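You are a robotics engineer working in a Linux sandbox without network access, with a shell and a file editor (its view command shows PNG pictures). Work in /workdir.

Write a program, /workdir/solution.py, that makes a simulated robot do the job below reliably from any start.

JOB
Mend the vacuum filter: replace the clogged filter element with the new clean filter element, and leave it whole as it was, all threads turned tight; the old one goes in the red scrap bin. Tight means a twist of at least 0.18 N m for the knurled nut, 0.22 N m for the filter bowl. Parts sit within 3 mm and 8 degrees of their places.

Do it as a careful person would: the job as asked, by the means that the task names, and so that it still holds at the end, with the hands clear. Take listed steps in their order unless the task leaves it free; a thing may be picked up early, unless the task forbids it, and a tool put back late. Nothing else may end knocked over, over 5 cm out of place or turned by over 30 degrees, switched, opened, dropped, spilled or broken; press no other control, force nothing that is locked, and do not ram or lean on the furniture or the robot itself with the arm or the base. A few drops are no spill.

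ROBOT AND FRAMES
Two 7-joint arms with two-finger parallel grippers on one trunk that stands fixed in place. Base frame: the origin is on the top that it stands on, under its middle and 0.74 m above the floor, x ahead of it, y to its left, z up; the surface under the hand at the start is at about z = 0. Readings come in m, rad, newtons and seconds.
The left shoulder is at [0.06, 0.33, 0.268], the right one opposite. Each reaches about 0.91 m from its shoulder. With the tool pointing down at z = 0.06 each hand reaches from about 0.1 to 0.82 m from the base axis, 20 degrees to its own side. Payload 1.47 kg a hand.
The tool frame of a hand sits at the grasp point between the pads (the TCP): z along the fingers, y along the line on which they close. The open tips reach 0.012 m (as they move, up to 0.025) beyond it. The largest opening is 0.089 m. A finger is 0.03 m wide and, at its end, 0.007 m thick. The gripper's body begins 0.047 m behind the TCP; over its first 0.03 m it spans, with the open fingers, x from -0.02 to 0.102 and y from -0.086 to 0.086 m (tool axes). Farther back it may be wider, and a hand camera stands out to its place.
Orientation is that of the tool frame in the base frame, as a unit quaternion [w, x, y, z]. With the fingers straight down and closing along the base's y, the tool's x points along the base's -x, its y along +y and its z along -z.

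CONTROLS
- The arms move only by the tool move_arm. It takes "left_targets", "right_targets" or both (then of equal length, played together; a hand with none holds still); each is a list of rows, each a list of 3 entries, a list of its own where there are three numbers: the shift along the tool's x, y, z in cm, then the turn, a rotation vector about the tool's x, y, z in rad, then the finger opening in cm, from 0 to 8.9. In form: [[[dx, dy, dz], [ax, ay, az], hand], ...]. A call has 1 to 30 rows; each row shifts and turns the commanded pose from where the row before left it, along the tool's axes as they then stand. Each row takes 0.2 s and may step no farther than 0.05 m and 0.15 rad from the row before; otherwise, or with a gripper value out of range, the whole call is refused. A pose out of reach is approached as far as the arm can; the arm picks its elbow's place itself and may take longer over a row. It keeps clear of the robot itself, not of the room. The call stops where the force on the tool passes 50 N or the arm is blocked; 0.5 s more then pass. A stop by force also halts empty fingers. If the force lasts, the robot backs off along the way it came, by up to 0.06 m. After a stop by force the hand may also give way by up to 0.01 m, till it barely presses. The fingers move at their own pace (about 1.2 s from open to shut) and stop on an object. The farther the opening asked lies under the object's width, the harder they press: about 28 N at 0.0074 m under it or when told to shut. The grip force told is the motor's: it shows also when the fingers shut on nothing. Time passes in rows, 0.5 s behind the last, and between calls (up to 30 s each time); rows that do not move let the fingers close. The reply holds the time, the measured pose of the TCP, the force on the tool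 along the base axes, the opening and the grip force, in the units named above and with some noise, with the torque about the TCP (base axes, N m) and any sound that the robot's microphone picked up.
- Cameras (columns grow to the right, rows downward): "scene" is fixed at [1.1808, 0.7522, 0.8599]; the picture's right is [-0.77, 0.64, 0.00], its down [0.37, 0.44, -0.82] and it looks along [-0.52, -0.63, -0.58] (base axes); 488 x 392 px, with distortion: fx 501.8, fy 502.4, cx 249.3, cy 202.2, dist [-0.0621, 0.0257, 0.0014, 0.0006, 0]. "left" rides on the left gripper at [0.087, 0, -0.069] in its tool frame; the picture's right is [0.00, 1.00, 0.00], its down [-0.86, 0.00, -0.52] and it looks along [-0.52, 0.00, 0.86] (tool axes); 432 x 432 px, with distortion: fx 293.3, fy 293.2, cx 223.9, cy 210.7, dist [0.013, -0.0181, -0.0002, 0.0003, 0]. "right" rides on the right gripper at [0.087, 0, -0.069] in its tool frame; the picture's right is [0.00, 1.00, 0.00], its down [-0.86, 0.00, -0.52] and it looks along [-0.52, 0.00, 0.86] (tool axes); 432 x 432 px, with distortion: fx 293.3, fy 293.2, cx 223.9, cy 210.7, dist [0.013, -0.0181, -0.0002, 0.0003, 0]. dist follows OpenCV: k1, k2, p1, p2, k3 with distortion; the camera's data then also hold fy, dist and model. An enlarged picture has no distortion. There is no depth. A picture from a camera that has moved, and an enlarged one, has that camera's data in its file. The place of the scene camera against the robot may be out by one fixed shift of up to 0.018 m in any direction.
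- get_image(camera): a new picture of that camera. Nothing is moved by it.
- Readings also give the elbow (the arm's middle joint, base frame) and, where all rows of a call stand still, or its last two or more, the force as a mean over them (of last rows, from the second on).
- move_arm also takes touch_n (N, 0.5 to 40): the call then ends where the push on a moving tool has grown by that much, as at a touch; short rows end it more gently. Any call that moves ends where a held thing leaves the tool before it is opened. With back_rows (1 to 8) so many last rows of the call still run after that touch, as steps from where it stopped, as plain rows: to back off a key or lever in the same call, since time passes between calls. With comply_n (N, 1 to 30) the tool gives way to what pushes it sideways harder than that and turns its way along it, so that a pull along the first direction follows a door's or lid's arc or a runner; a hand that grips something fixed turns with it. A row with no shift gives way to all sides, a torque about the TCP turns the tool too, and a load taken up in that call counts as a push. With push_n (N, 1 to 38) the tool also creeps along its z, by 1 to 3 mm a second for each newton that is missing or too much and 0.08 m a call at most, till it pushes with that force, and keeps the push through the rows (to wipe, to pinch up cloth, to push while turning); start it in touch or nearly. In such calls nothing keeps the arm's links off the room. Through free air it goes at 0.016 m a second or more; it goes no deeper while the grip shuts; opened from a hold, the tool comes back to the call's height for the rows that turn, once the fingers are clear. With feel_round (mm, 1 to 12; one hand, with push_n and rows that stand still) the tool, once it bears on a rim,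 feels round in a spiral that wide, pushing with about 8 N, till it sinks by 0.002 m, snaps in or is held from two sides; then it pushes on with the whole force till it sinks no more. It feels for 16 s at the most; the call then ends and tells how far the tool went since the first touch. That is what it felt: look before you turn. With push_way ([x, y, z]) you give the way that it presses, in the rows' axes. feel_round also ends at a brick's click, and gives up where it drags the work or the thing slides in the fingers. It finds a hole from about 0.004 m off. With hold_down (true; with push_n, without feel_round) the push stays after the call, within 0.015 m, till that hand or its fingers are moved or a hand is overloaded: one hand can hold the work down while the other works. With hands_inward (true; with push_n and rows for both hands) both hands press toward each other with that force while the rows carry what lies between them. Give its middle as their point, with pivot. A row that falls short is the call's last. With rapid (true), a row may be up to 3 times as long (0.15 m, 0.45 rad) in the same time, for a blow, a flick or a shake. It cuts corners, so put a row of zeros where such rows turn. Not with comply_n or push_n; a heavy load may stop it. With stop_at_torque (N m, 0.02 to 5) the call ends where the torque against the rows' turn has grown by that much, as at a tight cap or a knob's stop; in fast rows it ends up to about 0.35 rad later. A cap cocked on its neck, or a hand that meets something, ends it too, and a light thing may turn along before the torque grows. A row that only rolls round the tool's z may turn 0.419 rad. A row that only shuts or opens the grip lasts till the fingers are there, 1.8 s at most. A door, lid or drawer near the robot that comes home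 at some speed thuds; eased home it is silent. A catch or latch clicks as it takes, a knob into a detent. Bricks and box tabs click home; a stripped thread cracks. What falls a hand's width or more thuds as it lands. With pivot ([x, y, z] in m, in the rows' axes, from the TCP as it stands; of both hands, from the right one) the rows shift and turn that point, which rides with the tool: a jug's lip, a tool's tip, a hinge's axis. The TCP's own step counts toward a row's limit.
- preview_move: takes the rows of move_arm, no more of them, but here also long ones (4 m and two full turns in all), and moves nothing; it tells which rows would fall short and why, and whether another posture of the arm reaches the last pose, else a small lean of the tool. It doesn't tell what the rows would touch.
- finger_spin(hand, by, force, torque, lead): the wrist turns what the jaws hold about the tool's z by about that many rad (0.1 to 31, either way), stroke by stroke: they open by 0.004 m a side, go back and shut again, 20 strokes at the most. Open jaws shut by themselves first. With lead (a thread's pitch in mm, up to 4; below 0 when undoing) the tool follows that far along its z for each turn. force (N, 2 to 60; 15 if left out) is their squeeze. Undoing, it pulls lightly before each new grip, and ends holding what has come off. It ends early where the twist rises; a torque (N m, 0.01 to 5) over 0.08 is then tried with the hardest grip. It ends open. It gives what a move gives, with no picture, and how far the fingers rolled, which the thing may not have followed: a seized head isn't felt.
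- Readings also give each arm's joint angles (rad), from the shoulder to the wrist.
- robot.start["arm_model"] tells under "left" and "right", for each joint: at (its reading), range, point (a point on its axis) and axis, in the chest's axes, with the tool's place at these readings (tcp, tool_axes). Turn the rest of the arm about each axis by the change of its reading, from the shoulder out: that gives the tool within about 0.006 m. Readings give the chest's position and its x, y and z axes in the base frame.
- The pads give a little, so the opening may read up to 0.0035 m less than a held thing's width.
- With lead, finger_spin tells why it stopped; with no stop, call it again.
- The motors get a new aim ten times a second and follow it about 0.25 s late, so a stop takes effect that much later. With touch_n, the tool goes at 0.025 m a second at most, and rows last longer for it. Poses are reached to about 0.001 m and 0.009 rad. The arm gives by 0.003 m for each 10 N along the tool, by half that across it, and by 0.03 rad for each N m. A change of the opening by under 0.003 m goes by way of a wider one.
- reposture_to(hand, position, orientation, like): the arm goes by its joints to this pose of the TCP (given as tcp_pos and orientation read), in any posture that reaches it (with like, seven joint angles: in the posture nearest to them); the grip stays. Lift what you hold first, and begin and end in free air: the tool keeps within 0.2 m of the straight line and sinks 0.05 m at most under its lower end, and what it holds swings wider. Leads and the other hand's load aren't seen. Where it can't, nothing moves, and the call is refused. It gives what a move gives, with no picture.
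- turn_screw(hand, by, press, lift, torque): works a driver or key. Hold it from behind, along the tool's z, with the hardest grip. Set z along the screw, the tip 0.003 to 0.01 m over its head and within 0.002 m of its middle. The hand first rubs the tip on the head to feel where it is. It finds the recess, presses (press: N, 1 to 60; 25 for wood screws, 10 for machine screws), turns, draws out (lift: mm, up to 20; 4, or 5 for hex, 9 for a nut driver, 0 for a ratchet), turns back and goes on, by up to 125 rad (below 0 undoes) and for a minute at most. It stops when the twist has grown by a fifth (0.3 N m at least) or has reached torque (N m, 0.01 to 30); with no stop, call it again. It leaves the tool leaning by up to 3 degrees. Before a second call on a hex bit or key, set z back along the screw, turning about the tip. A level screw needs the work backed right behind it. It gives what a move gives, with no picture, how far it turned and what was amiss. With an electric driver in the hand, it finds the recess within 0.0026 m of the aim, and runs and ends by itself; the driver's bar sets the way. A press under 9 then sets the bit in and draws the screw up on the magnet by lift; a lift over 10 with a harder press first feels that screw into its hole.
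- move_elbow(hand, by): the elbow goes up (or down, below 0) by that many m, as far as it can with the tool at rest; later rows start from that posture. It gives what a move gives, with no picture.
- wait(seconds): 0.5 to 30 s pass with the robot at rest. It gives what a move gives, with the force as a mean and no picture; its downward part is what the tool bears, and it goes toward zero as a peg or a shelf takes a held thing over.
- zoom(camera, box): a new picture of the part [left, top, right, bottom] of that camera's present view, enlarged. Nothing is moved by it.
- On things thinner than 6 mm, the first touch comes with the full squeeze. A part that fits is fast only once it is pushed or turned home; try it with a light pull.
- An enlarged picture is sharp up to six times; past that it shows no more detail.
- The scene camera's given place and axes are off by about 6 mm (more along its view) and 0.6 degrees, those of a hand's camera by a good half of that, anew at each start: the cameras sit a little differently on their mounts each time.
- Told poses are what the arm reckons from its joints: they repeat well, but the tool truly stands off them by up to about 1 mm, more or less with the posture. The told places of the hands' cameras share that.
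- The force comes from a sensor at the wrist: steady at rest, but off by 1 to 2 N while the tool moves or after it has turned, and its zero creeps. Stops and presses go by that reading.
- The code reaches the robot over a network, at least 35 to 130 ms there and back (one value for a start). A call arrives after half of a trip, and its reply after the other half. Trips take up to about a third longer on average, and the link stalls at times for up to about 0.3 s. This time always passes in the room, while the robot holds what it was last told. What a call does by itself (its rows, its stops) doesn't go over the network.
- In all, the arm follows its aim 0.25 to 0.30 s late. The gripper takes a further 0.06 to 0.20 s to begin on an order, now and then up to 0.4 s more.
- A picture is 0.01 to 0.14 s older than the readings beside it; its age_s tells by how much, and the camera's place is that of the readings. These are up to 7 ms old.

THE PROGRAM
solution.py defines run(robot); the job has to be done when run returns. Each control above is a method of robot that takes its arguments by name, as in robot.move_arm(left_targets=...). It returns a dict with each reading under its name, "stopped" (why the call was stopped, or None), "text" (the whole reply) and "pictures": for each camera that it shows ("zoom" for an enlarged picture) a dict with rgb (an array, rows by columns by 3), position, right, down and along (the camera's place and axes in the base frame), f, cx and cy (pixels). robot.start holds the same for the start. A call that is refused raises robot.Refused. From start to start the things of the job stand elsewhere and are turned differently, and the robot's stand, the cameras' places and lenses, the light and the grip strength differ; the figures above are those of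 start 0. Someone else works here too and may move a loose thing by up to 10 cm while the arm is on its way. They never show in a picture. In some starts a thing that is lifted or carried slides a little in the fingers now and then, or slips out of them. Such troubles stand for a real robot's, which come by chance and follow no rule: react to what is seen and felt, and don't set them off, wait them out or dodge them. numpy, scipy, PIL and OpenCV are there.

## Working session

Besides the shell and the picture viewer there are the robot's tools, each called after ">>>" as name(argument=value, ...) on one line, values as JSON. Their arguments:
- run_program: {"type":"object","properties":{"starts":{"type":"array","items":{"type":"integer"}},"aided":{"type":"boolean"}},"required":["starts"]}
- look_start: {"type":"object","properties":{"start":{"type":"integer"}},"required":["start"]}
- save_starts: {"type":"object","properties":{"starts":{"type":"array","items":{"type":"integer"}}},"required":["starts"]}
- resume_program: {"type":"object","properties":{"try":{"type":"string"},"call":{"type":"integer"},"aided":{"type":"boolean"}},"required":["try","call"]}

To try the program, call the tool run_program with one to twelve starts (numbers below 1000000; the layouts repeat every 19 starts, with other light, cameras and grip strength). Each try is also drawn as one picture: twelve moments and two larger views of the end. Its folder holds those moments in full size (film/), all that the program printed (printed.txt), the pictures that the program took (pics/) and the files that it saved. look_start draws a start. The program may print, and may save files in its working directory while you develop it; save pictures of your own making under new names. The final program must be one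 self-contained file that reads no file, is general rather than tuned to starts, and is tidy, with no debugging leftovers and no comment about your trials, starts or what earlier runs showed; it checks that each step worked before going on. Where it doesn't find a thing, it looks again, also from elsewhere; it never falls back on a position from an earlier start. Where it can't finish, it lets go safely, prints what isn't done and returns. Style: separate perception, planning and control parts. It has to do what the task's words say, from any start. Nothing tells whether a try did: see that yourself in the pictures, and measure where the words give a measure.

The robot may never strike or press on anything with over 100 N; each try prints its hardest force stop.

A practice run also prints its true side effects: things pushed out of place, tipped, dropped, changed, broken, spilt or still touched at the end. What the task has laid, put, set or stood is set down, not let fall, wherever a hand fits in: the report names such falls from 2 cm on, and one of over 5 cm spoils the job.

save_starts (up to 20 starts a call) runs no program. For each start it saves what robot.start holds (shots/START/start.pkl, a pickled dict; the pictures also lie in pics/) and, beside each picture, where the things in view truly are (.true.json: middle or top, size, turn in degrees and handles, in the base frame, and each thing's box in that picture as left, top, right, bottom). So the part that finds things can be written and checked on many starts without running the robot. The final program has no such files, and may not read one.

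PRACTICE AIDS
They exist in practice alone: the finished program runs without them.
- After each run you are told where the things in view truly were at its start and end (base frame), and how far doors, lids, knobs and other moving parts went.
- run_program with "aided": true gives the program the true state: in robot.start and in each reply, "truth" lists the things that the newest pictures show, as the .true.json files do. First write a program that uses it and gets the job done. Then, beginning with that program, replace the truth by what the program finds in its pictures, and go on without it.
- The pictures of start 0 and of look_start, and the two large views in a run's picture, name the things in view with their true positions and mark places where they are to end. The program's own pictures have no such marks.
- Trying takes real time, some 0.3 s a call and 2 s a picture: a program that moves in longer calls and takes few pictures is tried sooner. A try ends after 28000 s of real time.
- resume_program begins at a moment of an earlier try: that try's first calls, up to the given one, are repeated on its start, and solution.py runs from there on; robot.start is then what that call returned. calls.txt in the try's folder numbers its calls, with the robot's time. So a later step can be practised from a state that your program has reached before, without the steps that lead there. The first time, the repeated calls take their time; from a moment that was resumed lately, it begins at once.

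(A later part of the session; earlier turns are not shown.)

>>> resume_program(try="061_start5023", call=95, aided=true)

```text
start 5023: the program ran to its end; ended at 248 s after 54 calls; force stops 0; side effects: none; picture: runs/062_start5023/film.png
truly, at the start (base frame, m): clean filter element middle [0.031, -0.082, 0.028], turned 27.0 degrees; baffle cap middle [0.14, 0.08, 0.1], turned -90.0 degrees; knurled nut middle [0.14, 0.08, 0.114], turned -90.0 degrees; filter bowl middle [0.14, 0.08, 0.088], turned -90.0 degrees; clogged filter element middle [0.14, 0.08, 0.07], turned -90.0 degrees; red scrap bin top [0.021, 0.201, 0.003], turned -82.0 degrees; leaflet middle [0.39, 0.2, 0.133], turned -96.0 degrees
truly, at the end (base frame, m): clean filter element middle [0.031, -0.082, 0.028], turned 27.0 degrees; baffle cap middle [0.14, 0.08, 0.1], turned -90.0 degrees; knurled nut middle [0.14, 0.08, 0.114], turned -90.0 degrees; filter bowl middle [0.191, -0.091, 0.046], turned -4.0 degrees; clogged filter element middle [0.14, 0.08, 0.07], turned -90.0 degrees; red scrap bin top [0.021, 0.201, 0.003], turned -82.0 degrees; red scrap bin middle [0.008, 0.199, 0.038], turned -82.0 degrees; leaflet middle [0.39, 0.2, 0.133], turned -96.0 degrees
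done
```

```bash
cd /workdir && cat dev/build.sh && ls dev && grep -n "p5027" -A25 dev/pres.py | head -80
```

```text
#!/bin/bash
cd /workdir; cat src/*.py > solution.py; for f in "$@"; do cat dev/$f.py >> solution.py; done; python3 -m py_compile solution.py && wc -l solution.py
abuse.py
build.sh
c1.py
c10.py
c2.py
c3.py
c4.py
c5.py
c6.py
c7.py
c8.py
c9.py
cfg.py
cont.py
data.py
drops.py
e1.py
e2.py
e3.py
e4.py
e40.py
e41.py
e42.py
e43.py
e44.py
e45.py
e46.py
e47.py
e48.py
e49.py
e5.py
e50.py
e51.py
e52.py
e53.py
e54.py
e55.py
e56.py
e57.py
e6.py
ed.py
final_v7.py
fits.py
fr.py
hs.py
l.sh
lg.sh
lib0.py
lib1.py
m.png
m0.png
m1.png
m2.png
m3.png
m4.png
mk.sh
mont.py
p1.py
p312.py
p360a.py
p360b.py
p5015.py
p5023.py
p5027.py
pbin.py
pics.py
pres.py
probe1.py
probe2.py
res.py
show.py
slides.py
slips.py
sol.py
src_v1
src_v2
src_v3
src_v4
src_v5
src_v6
src_v7
src_v8
src_v9
state.py
states
t1.py
t10.py
t11.py
t12.py
t13.py
t14.py
t15.py
t16.py
t17.py
t18.py
t19.py
t2.py
t20.py
t21.py
t22.py
t23.py
t24.py
t25.py
t26.py
t27.py
t28.py
t29.py
t3.py
t30.py
t31.py
t32.py
t33.py
t34.py
t35.py
t36.py
t4.py
t5.py
t6.py
t7.py
t8.py
t9.py
tq.py
wrap.py
```

```bash
cd /workdir && wc -l src/*.py && cat src/40_job.py
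```

```text
   58 src/00_head.py
  166 src/05_shapes.py
  197 src/10_coarse.py
  216 src/12_fine.py
  398 src/20_planning.py
  229 src/30_control.py
  612 src/40_job.py
 1876 total


STROKE = 5.4    # turn of the wrist between two grips on a thread
TRIES = 8       # at one step
SEARCHES = 2    # in vain, before a part is given up


class Job:
    """The steps of the repair. The main arm does them; the other helps where that one cannot reach."""

    def __init__(self, robot):
        self.arms = {side: Arm(robot, side) for side in SHOULDERS}
        self.scene = View(robot.start["pictures"]["scene"])
        balance([self.scene])
        self.troubles = Trouble, robot.Refused
        self.arm = self.main = self.bench = None
        self.balked, self.visited = [], []

    # ---- getting about

    def use(self, side):
        """Work with that arm from now on, while the other stands clear."""
        other = self.arms[OTHER[side]]
        if not other.parked:
            if other is self.arm:
                self.travel(other.way_up()[0])
            other.park()
        self.arm = self.arms[side]
        if self.arm.parked:
            self.arm.unpark()
        return self.arm

    def way_to(self, goal):
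        return self.bench.route(self.arm.side, self.arm.pose, goal, self.arm.balls(), bool(self.arm.part))

    def travel(self, goal):
        self.arm.fly(*self.way_to(goal))
        self.arm.raise_elbow(0.05)

    def over(self, pose):
        """The pose raised above the filter if near it, else above all loose things; a load in the open only a little."""
        arm, bench = self.arm, self.bench
        if apart(pose.pos, bench.stud) < 0.07:
            height = bench.filter_top() + 0.014
        elif arm.part and bench.from_bin(pose.pos) > 0 and bench.room(arm.side, pose, arm.balls()) > 0.008:
            height = 0.017
        else:
            height = 0.1
        return pose.at(max(pose.pos[2], height - lowest(pose, arm.balls())))

    def straighten(self):
        """Bring a contorted arm back to its usual posture, from the first of a few raised poses that allows it."""
        arm = self.arm
        for z in (0.29, 0.24, 0.19):
            if arm.is_contorted() and z > arm.place[2] and arm.can_go(arm.pose.at(z)):
                arm.fly(arm.pose.at(z))
        place = self.bench.lookout(arm.side, arm.place)
        way = bearing(arm.side, place)
        for start in (arm.pose, replace(arm.pose, tilt=0.0), Pose(place, way + arm.swing), Pose(place, way)):
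            if arm.is_contorted() and arm.can_go(start):
                arm.move(start)
                with suppress(arm.robot.Refused):
                    arm.reposture(Pose(place, way + np.clip(arm.swing, SWINGS[0], SWINGS[-1])))

    def withdraw(self):
        """Lift the hand clear. If it is empty, straighten the arm as well."""
        self.arm.fly(self.over(self.arm.pose))
        if not self.arm.part:
            self.straighten()

    def lift(self, part, lie):
        """Take up the gripped part, gently at first in case it is caught."""
        arm = self.arm
        arm.take(part, lie)
        if arm.move(arm.pose.moved(0.008 * UP), step=0.004, touch_n=12, loaded=True):
            arm.open(passing_gap(part))
            raise Lost(part, "is caught")
        self.withdraw()

    def reachable(self, options):
        """The best of the options that the arm can get to and has not been balked at, or None."""
        for merit, pose in options[:100]:
            balked = any(apart(pose.pos, old.pos) < 0.02 and np.allclose(pose.axes, old.axes, atol=0.4) for old in self.balked)
            if not balked and self.arm.can_go(*self.way_to(self.over(pose)), pose):
                return merit, pose
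        return None

    def choose_arm(self, first, plan, margin, what, enough=1.0):
        """An arm and its best reachable option of the plan: the first arm, unless the other's is better by the margin."""
        chosen = None
        for side in (first, OTHER[first]):
            options = [option for option in plan(side) if not chosen or option[0] > chosen[1][0] + margin]
            option = options and self.use(side) and self.reachable(options)
            chosen = (side, option) if option else chosen
            if option and option[0] > enough:
                break
        if not chosen:
            self.balked = []
            raise Trouble(f"{what} is out of reach")
        return chosen

    def approach(self, options, what):
        """Go over the best reachable pose, and give that pose."""
        option = self.reachable(options)
        if not option:
            self.balked = []
            raise Trouble(f"{what} is out of reach")
        self.travel(self.over(option[1]))
        return option[1]

    # ---- finding things

    def turn_round(self, place, swings=(-2.1, 0.0, 2.1)):
        """Stop at the place with each of the swings in turn."""
        arm = self.arm
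        if not arm.part:
            arm.gap = WIDE_OPEN
        for swing in sorted(swings, reverse=bool(arm.swing > 0)):
            self.travel(Pose(place, bearing(arm.side, place) + swing))
            yield arm

    def look_over(self, point):
        """Wide views from over the point, with the parts whose places are known blanked out."""
        known = [lie.skin(part, 0.004) for part, lie in self.bench.loose.items()]
        return [arm.picture(known) for arm in self.turn_round(self.bench.lookout(self.arm.side, point))]

    def look_about(self, point):
        """Sets of wide views: twice from over the point, then from places round it; if nothing is held, by each arm."""
        for side in (self.arm.side, OTHER[self.arm.side])[:1 if self.arm.part else 2]:
            self.use(side)
            places = [self.bench.lookout(side, point)] * 2
            for out, way in product((0.25, 0.5), heading(np.arange(6) * np.pi / 3)):
                place = self.bench.lookout(side, point + out * way)
                if apart(places, place).min() > 0.12:
                    places.append(place)
            yield from map(self.look_over, places)

    def first_views(self):
        """Wide views from both hands, turned round high over the table."""
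        views = []
        for arm in self.arms.values():
            own = [arm.picture()]
            with suppress(*self.troubles):
                for swing in np.copysign(2.1, arm.swing) * np.array([1, -1, 0]):
                    arm.reposture(Pose(arm.home, bearing(arm.side, arm.home) + swing))
                    own.append(arm.picture())
            arm.gains = arm.gains * balance(own)
            views += own
        return views

    def survey(self):
        """Find the filter and the bin, and choose the main arm. The hand stays high until the filter is certain."""
        views = self.bench.views if self.bench else self.first_views()
        places = find_filter([self.scene, *views]) + find_filter([self.scene]) + list(0.4 * heading(np.array([0, 0.6, -0.6])))
        place = min(places, key=lambda place: sum(apart(place, old) < 0.03 for old in self.visited))
        self.visited.append(place)
        self.bench = Bench(views, place)
        self.main = self.use(self.bench.handiest_side(self.scene.eye)).side
        views += self.look_over(place)
        stud = min(find_filter(views[-3:]) or [place], key=lambda found: apart(found, place))
        if apart(stud, place) > 0.06:
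            raise Trouble("the filter is not in sight")
        self.bench = bench = Bench(views, self.calibrate(stud, self.bench.lookout(self.main, stud), 0.003))
        bench.stud = self.calibrate(bench.stud, at(bench.stud, bench.filter_top() + 0.03), 0.0012)
        if not bench.bin:
            views = views + self.seek_bin(bench.stud)
            self.bench = Bench(views, bench.stud, bench.bin)
        self.bench.lose(NEW, bench.stud)

    def calibrate(self, stud, place, tolerance):
        """Look at the nut from all sides: that tells how the camera sits on the hand, and gives the filter's axis."""
        guess, rows, seen = Lie(at(stud, NUT.seat), UP), [], []
        for swings in ((-2.1, 0.0, 2.1), (-2.6, -1.0, 1.0)):
            for arm in self.turn_round(place, swings):
                match, lie = fit_near(arm.close_up(guess.skin(NUT), 0.02), NUT, guess, 0.02, 0.007)
                if match > 0.45:
                    rows.append(np.c_[np.eye(3)[:, :2], -arm.axes])
                    seen.append(lie.foot - NUT.seat * UP)
            for chosen in combinations(range(len(seen)), 3):
                left, right = np.vstack([rows[i] for i in chosen]), np.concatenate([seen[i] for i in chosen])
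                answer, _, _, spread = np.linalg.lstsq(left, right, rcond=None)
                if abs(left @ answer - right).max() < tolerance and spread.min() > 1 and abs(answer[2:]).max() < 0.02:
                    arm.eye_shift = arm.eye_shift + answer[2:]
                    return at(answer, 0)
        raise Trouble("the filter is not in sight")

    def seek_bin(self, near):
        """Find the bin anew. Gives the views that show it."""
        for views in self.look_about(near):
            found = find_bin(views)
            if found:
                self.bench.put_bin(found, views)
                return views
        raise Trouble("the scrap bin is not in sight")

    def way_into_bin(self):
        """The arm that can best put the old element in the bin, and its pose there."""
        side, (_, pose) = self.choose_arm(self.main, self.bench.scrap_poses, 0.006, "the scrap bin", enough=0.0)
        return side, pose

    def look_into_bin(self):
        """Whether the old element is in the bin, whose walls may hide it from farther off."""
        side, pose = self.way_into_bin()
        arm = self.use(side)
        arm.gap = passing_gap(OLD)
        self.travel(self.over(pose))
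        view = arm.picture()
        self.straighten()
        return bin_is_there(view, self.bench.bin) and bin_is_filled(view, self.bench.bin)

    def examine(self, part, middle):
        """Look from three sides at a place where the part may be. Gives the best match and lie."""
        arm, bench = self.arm, self.bench
        place = bench.lookout(arm.side, middle)
        poses = {swing: Pose(place, bearing(arm.side, place) + swing) for swing in SWINGS[1:-1]}
        swings = [swing for swing, pose in poses.items() if arm.would_see(pose, middle)]
        if not swings:
            return 0.0, None
        low = min(middle[2] + 0.16, place[2])
        room = min(bench.room(arm.side, pose.at(low), hand_balls(WIDE_OPEN)) for pose in poses.values())
        if apart(place, middle) < 0.02 and room > 0.008:
            place = at(place, low)
        views = [arm.close_up(middle[None], 0.02 + np.hypot(part.radius, 0.7 * part.height))
                 for arm in self.turn_round(place, {swings[0], swings[len(swings) // 2], swings[-1]})]
        match, lie = fit_anyhow(views, part, middle, bench.floor(part, middle))
        return match * bench.is_free(part, lie), lie

    def locate(self, part, hints=()):
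        """Find a lost part: at the hinted places, else wherever a look about suggests."""
        bench, tried = self.bench, []
        if part is OLD and bench.from_bin(bench.lost[OLD]) < 0.05 and self.look_into_bin():
            return bench.note(OLD, Lie(at(bench.bin[0], BIN_FLOOR), UP))
        self.use(self.main)
        for places in chain([hints], (bench.suspects(views, part, tried) for views in self.look_about(bench.lost[part]))):
            fits = [(0.0, None)]
            for place in places:
                tried.append(place)
                fits.append(self.examine(part, place))
                if fits[-1][0] > 0.9 * part.clear_match:
                    break
            match, lie = best_of(fits)
            if convincing(part, match):
                bench.note(part, lie)
                return
        raise Missing(f"the {part.name} is not to be found")

    def look_again(self, part, middle):
        """See how a part has come to rest that was let go there."""
        self.bench.lose(part, middle)
        self.locate(part, [middle])

    def find_spare(self):
        if NEW in self.bench.lost:
            self.locate(NEW, self.bench.suspects(self.bench.views, NEW))

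    def see_fitted(self, part, expected, needed=False):
        """Height of the part's foot on the filter; the expected one if the picture does not tell and need not."""
        stud = self.bench.stud
        view = self.arm.close_up(Lie(at(stud, part.seat + 0.004), UP).skin(part), 0.01)
        match, lie = fit_on_stud(view, part, stud, expected)
        if needed and not convincing(part, match):
            raise Lost(part, "is not on the filter")
        return lie.foot[2] if convincing(part, match) else expected

    def see_loose(self, part, reach):
        """Make sure that the part lies where it is thought to. Gives how far off the main arm's camera finds it."""
        old, exact = self.bench.loose[part], self.arm.side == self.main
        raised = old.bottom(part) > 0.001
        reach, unsure = (reach, 0.004 * raised) if exact else (0.014, 0.007)
        match, lie = fit_near(self.arm.close_up(old.skin(part), reach + 0.004), part, old, reach, unsure)
        if not convincing(part, match):
            raise Lost(part, "is not where it was")
        shift = (lie.middle(part) - old.middle(part)) * [exact, exact, exact and raised]
        self.bench.loose[part] = old.moved(shift)
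        return shift

    def see_held(self):
        """Measure how the part now sits in the main arm's fingers. True if the picture tells."""
        arm = self.arm
        if arm.side != self.main:
            return False
        match, lie = fit_held(arm.close_up(arm.held().skin(arm.part), 0.01), arm.part, arm.held(), arm.axes)
        if convincing(arm.part, match):
            arm.take(arm.part, lie)
        return convincing(arm.part, match)

    # ---- on the table

    def drag(self, part, pose, gap, shift):
        """Draw a lying part along the table."""
        arm = self.arm
        arm.gap = gap
        self.travel(self.over(pose))
        self.see_loose(part, 0.006)
        if arm.lower(pose.pos[2], 2) and arm.place[2] > pose.pos[2] + part.radius:
            self.balked.append(pose)
            raise Trouble(f"the fingers do not get at the {part.name}")
        arm.open(min(gap, part.height - 0.004))
        arm.move(arm.pose.moved(shift + 0.001 * UP), step=0.005, touch_n=6)
        arm.open(gap)
        self.withdraw()
        self.look_again(part, self.bench.loose[part].middle(part) + shift)

    def make_room(self, part):
        """Drag a lying part into the open if the fingers cannot get round it where it is."""
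        bench = self.bench
        balked = any(apart(pose.pos, bench.loose[part].middle(part)) < 0.035 for pose in self.balked)
        for side in (self.main, OTHER[self.main]):
            plans = []
            for by_ends in {False, part.short}:
                options, gap = bench.drag_poses(side, part, by_ends)
                shift = bench.way_out(side, part, 0.005 if balked else 0.025, by_ends) if options else None
                option = shift is not None and self.use(side) and self.reachable(options)
                if option:
                    plans.append((option[0], (option[1], gap, shift)))
            if plans:
                return self.drag(part, *best_of(plans)[1])

    def pick_up(self, part, taker, tilt):
        """Take a loose part, with the taker's hand if that can get at it."""
        bench = self.bench
        if abs(bench.loose[part].axis[2]) < 0.3:
            self.make_room(part)

        def grips(side):
            swing = 2.4 if part.pitch else self.arms[side].swing
            return bench.grip_poses(side, part, bench.loose[part], tilt * (side == taker), swing)

        side, option = self.choose_arm(taker, grips, 0.028, f"the {part.name}")
        arm = self.use(side)
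        arm.gap = passing_gap(part)
        pose = self.approach([option], f"the {part.name}")
        self.balked.append(pose)    # until the grip has worked
        pose = pose.moved(self.see_loose(part, 0.02))
        arm.move(pose.at(arm.pose.pos[2]))
        if arm.lower(pose.pos[2]) and arm.place[2] > pose.pos[2] + 0.002 + 0.1 * part.height:
            self.see_loose(part, 0.006)
            raise Trouble(f"the fingers do not get round the {part.name}")
        pose = pose.moved(self.see_loose(part, 0.006))
        if np.linalg.norm(pose.pos - arm.place) > 0.001:
            arm.move(arm.pose.moved(pose.pos - arm.place), step=0.005, touch_n=4)
        arm.shut(part)
        self.balked = []
        self.lift(part, bench.loose.pop(part))

    def set_down(self, pose, gap):
        """Lower the held part until it touches, and let go."""
        arm, part = self.arm, self.arm.part
        arm.touch_down(arm.held().bottom(part), 0.006 + 0.5 * part.height, 3)
        lie = arm.held()
        if lie.bottom(part) > 0.02:
            self.balked.append(pose)
            raise Trouble(f"something is in the way of the {part.name}")
        self.bench.note(part, rested(part, lie))
        arm.open(gap)
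        self.withdraw()

    def put_aside(self, taker):
        """Put the held part on a free spot of the table, as nearly upright as the grip allows."""
        arm, part = self.arm, self.arm.part
        pose = self.approach(self.bench.resting_poses(arm.side, taker, part, arm.grip, arm.swing), "every free spot")
        self.see_held()
        tilt, _ = resting_tilt(arm.grip)
        if 0.05 < abs(tilt - pose.tilt) < 0.5:
            arm.move(pose_with(arm.grip.middle(part), arm.held().middle(part) + 0.015 * UP, pose.yaw, tilt))
        self.set_down(pose, passing_gap(part))

    def put_down_for(self, taker):
        """Put the held part down for a new grip, and see how it has come to rest."""
        part = self.arm.part
        self.put_aside(taker)
        self.look_again(part, self.bench.loose[part].middle(part))

    def fetch(self, part, side, tilt):
        """Get the part into that hand, upright at that tilt, by way of the table as often as it takes."""
        for _ in range(6):
            if not self.arm.part:
                self.pick_up(part, side, tilt)
            if self.arm.side == side and not regrips(part, self.arm.grip, tilt):
                return
            self.put_down_for(side)
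        raise Trouble(f"the {part.name} cannot be got upright")

    def put_in_bin(self):
        arm, bench = self.arm, self.bench
        option = self.reachable(bench.bin_poses(arm.side, arm.grip, upright_tilt(arm.grip) + np.array([0, -0.12, 0.12])))
        if not option:
            self.put_aside(self.main)
            raise Trouble("the scrap bin is out of reach")
        self.travel(self.over(option[1]))
        if not bin_is_there(arm.picture(), bench.bin):
            expected = bench.bin[0]
            self.seek_bin(expected)
            if apart(expected, bench.bin[0]) > 0.015:
                raise Trouble("the scrap bin has been moved")
            self.travel(self.over(option[1]))
        self.see_held()
        self.set_down(option[1], 2 * OLD.radius + 0.01)
        if not bin_is_filled(arm.picture(), bench.bin):
            raise Lost(OLD, "is not in the bin")

    # ---- on the filter

    def grip_pose(self, part, foot_z, yaw, tilt=0.0):
        return pose_with(PAD * UP, at(self.bench.stud, foot_z + part.hold), yaw, tilt)

    def middle_yaw(self):
        """The yaw over the filter at which the wrist is in the middle of its range."""
        arm = self.arm
        return bearing(arm.side, self.bench.stud) + arm.swing - 1.06 * arm.wrist

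    def regrip(self, part, way, expected):
        """Open, wind the wrist back for a stroke that way (+1 undoes), and grip again. Gives the part's height."""
        arm = self.arm
        if arm.gap < 2 * part.radius:
            arm.open(2 * part.radius + 0.011)
        arm.raise_elbow(0.11)
        arm.move(Pose(at(self.bench.stud, arm.pose.pos[2]), self.middle_yaw() - way * STROKE / 2))
        foot_z = self.see_fitted(part, expected)
        pose = self.grip_pose(part, foot_z, arm.pose.yaw)
        if abs(pose.pos[2] - arm.pose.pos[2]) > 0.0012:
            arm.move(pose)
        arm.shut(part)
        return foot_z

    def unscrew(self, part, foot_z):
        """Turn the part off under a light pull, until it follows a lift. Gives how it then lies."""
        arm, stud = self.arm, self.bench.stud
        lead, nearly_off = part.pitch * STROKE / (2 * np.pi), part.seat + 0.7 * part.travel
        heights = []
        for _ in range(16):
            heights.append(self.regrip(part, 1, foot_z))
            if len(heights) > 2 and heights[-1] - heights[-3] < 0.6 * lead and heights[-1] < part.seat + part.travel / 2:
                arm.finger_spin(by=-2.0, lead=-1000 * part.pitch)
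                heights = []
                continue
            start, end, foot_z = arm.pose, arm.pose, heights[-1]
            if len(heights) > 1 or foot_z < nearly_off:    # a part that has fallen back on may need no turn
                slow = [start.screwed(stud, turn, 0) for turn in np.arange(0.06, 0.5, 0.06)] if len(heights) == 1 else []
                end, foot_z = start.screwed(stud, STROKE, lead), foot_z + lead
                arm.move(*slow, (slow or [start])[-1].moved(0.0015 * UP), end.moved(0.0015 * UP), loaded=True)
            if foot_z >= nearly_off and not arm.move(end.moved(0.0065 * UP), step=0.0025, touch_n=4, loaded=True):
                return Lie(at(arm.place, arm.place[2] - start.pos[2] + heights[-1]), UP)
            arm.move(end, loaded=True)
        raise Trouble(f"the {part.name} does not come off its thread")

    def take_off(self, part, tilt=0.0):
        """Lift the topmost part off the filter."""
        arm, bench = self.use(self.main), self.bench
        arm.gap = passing_gap(part)
        pose = self.approach(bench.stud_poses(arm.side, PAD * UP, part.seat + part.hold, arm.balls(), tilt,
                                              -2.4 if part.pitch else arm.swing), "the filter")
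        foot_z = self.see_fitted(part, part.seat)
        z = pose.pos[2] + foot_z - part.seat
        if arm.lower(z, 6) and arm.place[2] > z + 0.003:
            raise Lost(part, "is in the way of the fingers")
        if part.pitch:
            lie = self.unscrew(part, foot_z)
        else:
            lie = Lie(at(bench.stud, foot_z), UP)
            arm.shut(part)
        bench.fitted.remove(part)
        self.lift(part, lie)

    def put_on(self):
        """Bring the held part down over the stud until it rests on its seat or on the start of its thread."""
        arm, bench, part = self.arm, self.bench, self.arm.part
        entry, rest = bench.filter_top(), part.seat + part.travel
        yaw = self.approach(bench.stud_poses(arm.side, arm.grip.foot, rest, arm.balls(), upright_tilt(arm.grip),
                                             2.4 if part.pitch else arm.swing), "the filter").yaw
        self.see_held()
        if regrips(part, arm.grip, 0.0):
            raise Trouble(f"the {part.name} has slid in the fingers")
        arm.move(pose_with(arm.grip.foot, at(bench.stud, entry + 0.006), yaw, upright_tilt(arm.grip)))
        arm.touch_down(entry + 0.006 - rest, 0.007, 5 if part.pitch else 8)
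        seen = arm.held().foot[2] > rest + 0.0012 and self.see_held()
        if seen and arm.held().foot[2] > rest + 0.0012 and apart(arm.held().foot, bench.stud) < 0.003:
            arm.move(push_n=8, feel_round=3, loaded=True)
            self.see_held()
        if arm.held().foot[2] > rest + 0.0015:
            raise Trouble(f"the {part.name} does not go on")
        bench.fitted.append(part)
        arm.part = None

    def wind_up(self, part):
        """Turn on in small steps from a fresh grip. True if the part bears well over the twist asked for."""
        arm = self.arm
        rest, twists = arm.read("torque")[2], [0.0]
        for _ in range(18):
            turn = 0.04 if twists[-1] > 1.3 * part.tight else 0.1
            arm.move(arm.pose.screwed(self.bench.stud, -turn, 0), loaded=True)
            twists.append(arm.read("torque")[2] - rest)
            if twists[-1] > 2 * part.tight or min(twists[-8:]) > 1.3 * part.tight:
                return True
            if len(twists) > 4 and max(twists[-5:]) < 0.8 * part.tight:
                return False
        arm.finger_spin(by=2.0, torque=1.5 * part.tight, lead=1000 * part.pitch)
        return "torque asked for" in (arm.reading["stopped"] or "")

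    def screw_down(self, part):
        """Turn the gripped part down its thread until it is seated and tight."""
        arm, stud = self.arm, self.bench.stud
        lead, high = part.pitch / (2 * np.pi), part.travel
        start = arm.pose.moved(-0.0004 * UP)
        for _ in range(14):
            turn = self.middle_yaw() - STROKE / 2 - start.yaw
            shares = np.linspace(0, 1, int(abs(turn) / (0.14 if start.tilt else 0.41)) + 2)
            stopped = arm.move(*(start.screwed(stud, s * turn, s * np.clip(-high, lead * turn, 0)) for s in shares),
                               loaded=True, stop_at_torque=0.25)
            high = self.regrip(part, -1, part.seat + high + lead * (arm.pose.yaw - start.yaw)) - part.seat
            if stopped and high > 0.003:
                raise Trouble(f"the {part.name} binds above its seat")
            if (stopped or high < 0.0002) and self.wind_up(part):
                return
            start = arm.pose
        raise Trouble(f"the {part.name} does not get tight")

    # ---- whole steps; each can be taken up again after a trouble

    def remove(self, part):
        if part in self.bench.fitted:
            self.take_off(part)
        elif part in self.bench.loose and apart(self.bench.loose[part].middle(part), self.bench.stud) < 0.09:
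            self.pick_up(part, self.main, 0.0)
        if self.arm.part:
            self.put_aside(self.main)

    def scrap(self):
        if self.bench.is_scrapped():
            return
        if not self.arm.part:
            side, pose = self.way_into_bin()
            if OLD in self.bench.fitted:
                self.take_off(OLD, pose.tilt * (side == self.main))
            self.fetch(OLD, side, pose.tilt)
        self.put_in_bin()

    def install(self, part):
        if self.arm.part:
            self.put_down_for(self.main)
        if part in self.bench.fitted:
            self.take_off(part)
        self.fetch(part, self.main, 0.0)
        self.put_on()
        if part.pitch:
            self.screw_down(part)
        self.arm.open(passing_gap(part))
        self.withdraw()
        if not part.pitch and self.see_fitted(part, part.seat, needed=True) > part.seat + 0.0025:
            raise Lost(part, "is not down on its seat")

    def let_go(self):
        """Get the hand clear; fingers that hold no loose part open first."""
        arm = self.arm
        if not arm.part and arm.read("finger_force") > 3:
            arm.open(min(float(arm.read("finger_gap")) + 0.015, WIDE_OPEN))
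        self.withdraw()
        self.straighten()

    def stand_clear(self):
        if self.arm.part:
            self.put_aside(self.arm.side)
        self.travel(Pose(self.bench.lookout(self.arm.side, self.arm.place), self.arm.pose.yaw))

    def steps(self):
        return [("find the filter and the scrap bin", self.survey), ("find the clean element", self.find_spare),
                *((f"take off the {part.name}", partial(self.remove, part)) for part in (BOWL, NUT, CAP)),
                ("put the clogged element in the bin", self.scrap),
                *((f"fit the {part.name}", partial(self.install, part)) for part in (NEW, CAP, NUT, BOWL)),
                ("take the hand away", self.stand_clear)]

    def attempt(self, step):
        """Do a step. After a trouble, get clear, find what was lost and take the step up again."""
        searches = 0
        for tries in range(1, TRIES + 1):
            try:
                if tries > 1 and self.arm:
                    self.let_go()
                    for part in list(self.bench.lost):
                        self.locate(part)
                return step()
            except self.troubles as trouble:
                if isinstance(trouble, Lost):
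                    self.bench.lose(trouble.part, self.arm.place if trouble.near is None else trouble.near)
                searches += isinstance(trouble, Missing)
                if tries == TRIES or searches == SEARCHES:
                    raise

    def give_up(self):
        """Put down what is held, on a free spot or else just where the hand is, and get clear."""
        with suppress(*self.troubles):
            self.let_go()
            self.stand_clear()
        if self.arm.part:
            with suppress(*self.troubles):
                self.arm.lower(0.0, 3)
                self.arm.open(passing_gap(self.arm.part))
                self.withdraw()


def run(robot):
    job = Job(robot)
    steps = job.steps()
    for done, (_, step) in enumerate(steps):
        try:
            job.attempt(step)
        except job.troubles as trouble:
            if job.arm:
                job.give_up()
            print(f"Stopped because {trouble}. Not done: {'; '.join(name for name, _ in steps[done:])}.")
            return
    print("The element is changed, nut and bowl are tight, and the old element is in the bin.")
```

```bash
cd /workdir && cat dev/pres.py dev/p5027.py && dev/build.sh wrap pres p5027
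```

```text
def _rebuild(robot,rec,main,stud,shift):
    px=_Proxy(robot); now=px.start; f=open(f'/workdir/runs/{rec}/rec.pkl','rb'); px.start=last=_pk.load(f)[3]
    job=Job(px); views={'left':[],'right':[]}
    while True:
        n,name,k,r=_pk.load(f)
        if name=='zoom': break
        if name=='get_image':
            a=job.arms[k['camera']]; a.reading=last; views[a.side].append(View(r['pictures'][a.side],0,finger_corners(.089)@a.axes.T+a.place))
        elif isinstance(r,dict) and 'left_tcp_pos' in r: last=r
    for s,a in job.arms.items(): a.reading=now; a.adopt_measured(); a.gains=balance(views[s]); a.gap=min(float(a.read('finger_gap')),.089)
    job.arms[OTHER[main]].parked=True; job.arm=job.arms[main]; job.main=main; job.arm.eye_shift=np.array(shift)
    job.bench=Bench(views['left']+views['right'],np.array(stud)); job.bench.fitted=[]
    return job,job.bench
def _up(x,y): return Lie(np.array([x,y,0.]),UP)
_loc=Job.locate
def _locate(s,*a):
    try: return _loc(s,*a)
    except Trouble as t:
        if 'not to be found' in str(t): raise RuntimeError('not found') from None
        raise
Job.locate=_locate
def _again(robot,rec,main):
    x=[float(v) for v in [l for l in open(f'/workdir/runs/{rec}/log.txt') if '= stud' in l][-1].replace('[',' ').replace(']',' ').split()[2:]]
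    return _rebuild(robot,rec,main,x[:3],x[3:])
def _after_loss(job,part,near,then):
    first=[1]
    def step():
        if first and first.pop(): raise Lost(part,'slipped',np.array(near))
        then()
    try: job.attempt(step); print('done')
    except Exception: _p(_tb.format_exc()); print(_tb.format_exc()[-100:])
def run(robot):
    job,b=_again(robot,'061_start5027','left'); b.fitted=[OLD]; b.note(NEW,_up(.1,-.097)); b.note(NUT,_up(.198,.051)); b.note(BOWL,_up(.275,.201))
    _after_loss(job,CAP,job.arm.place,partial(job.install,CAP))
1982 solution.py
```

>>> resume_program(try="061_start5027", call=196, aided=true)

```text
start 5027: the program ran to its end; ended at 986 s after 308 calls; force stops 0; side effects: none; picture: runs/063_start5027/film.png
truly, at the start (base frame, m): clean filter element middle [0.1, -0.097, 0.028], turned -174.0 degrees; baffle cap middle [0.297, 0.028, 0.1], turned -135.0 degrees; knurled nut middle [0.297, 0.028, 0.114], turned -135.0 degrees; filter bowl middle [0.297, 0.028, 0.088], turned -135.0 degrees; clogged filter element middle [0.297, 0.028, 0.07], turned -135.0 degrees; red scrap bin top [0.432, 0.267, 0.003], turned -164.0 degrees; leaflet middle [0.445, -0.168, 0.133], turned -115.0 degrees; red scrap bin middle [0.428, 0.28, 0.038], turned -164.0 degrees
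truly, at the end (base frame, m): clean filter element middle [0.1, -0.097, 0.028], turned -174.0 degrees; baffle cap middle [0.297, 0.028, 0.1], turned 146.0 degrees; knurled nut middle [0.198, 0.051, 0.008], turned -38.0 degrees; filter bowl middle [0.275, 0.201, 0.046], turned 40.0 degrees; clogged filter element middle [0.297, 0.028, 0.07], turned -135.0 degrees; leaflet middle [0.445, -0.168, 0.133], turned -115.0 degrees; red scrap bin middle [0.428, 0.28, 0.038], turned -164.0 degrees
done
```

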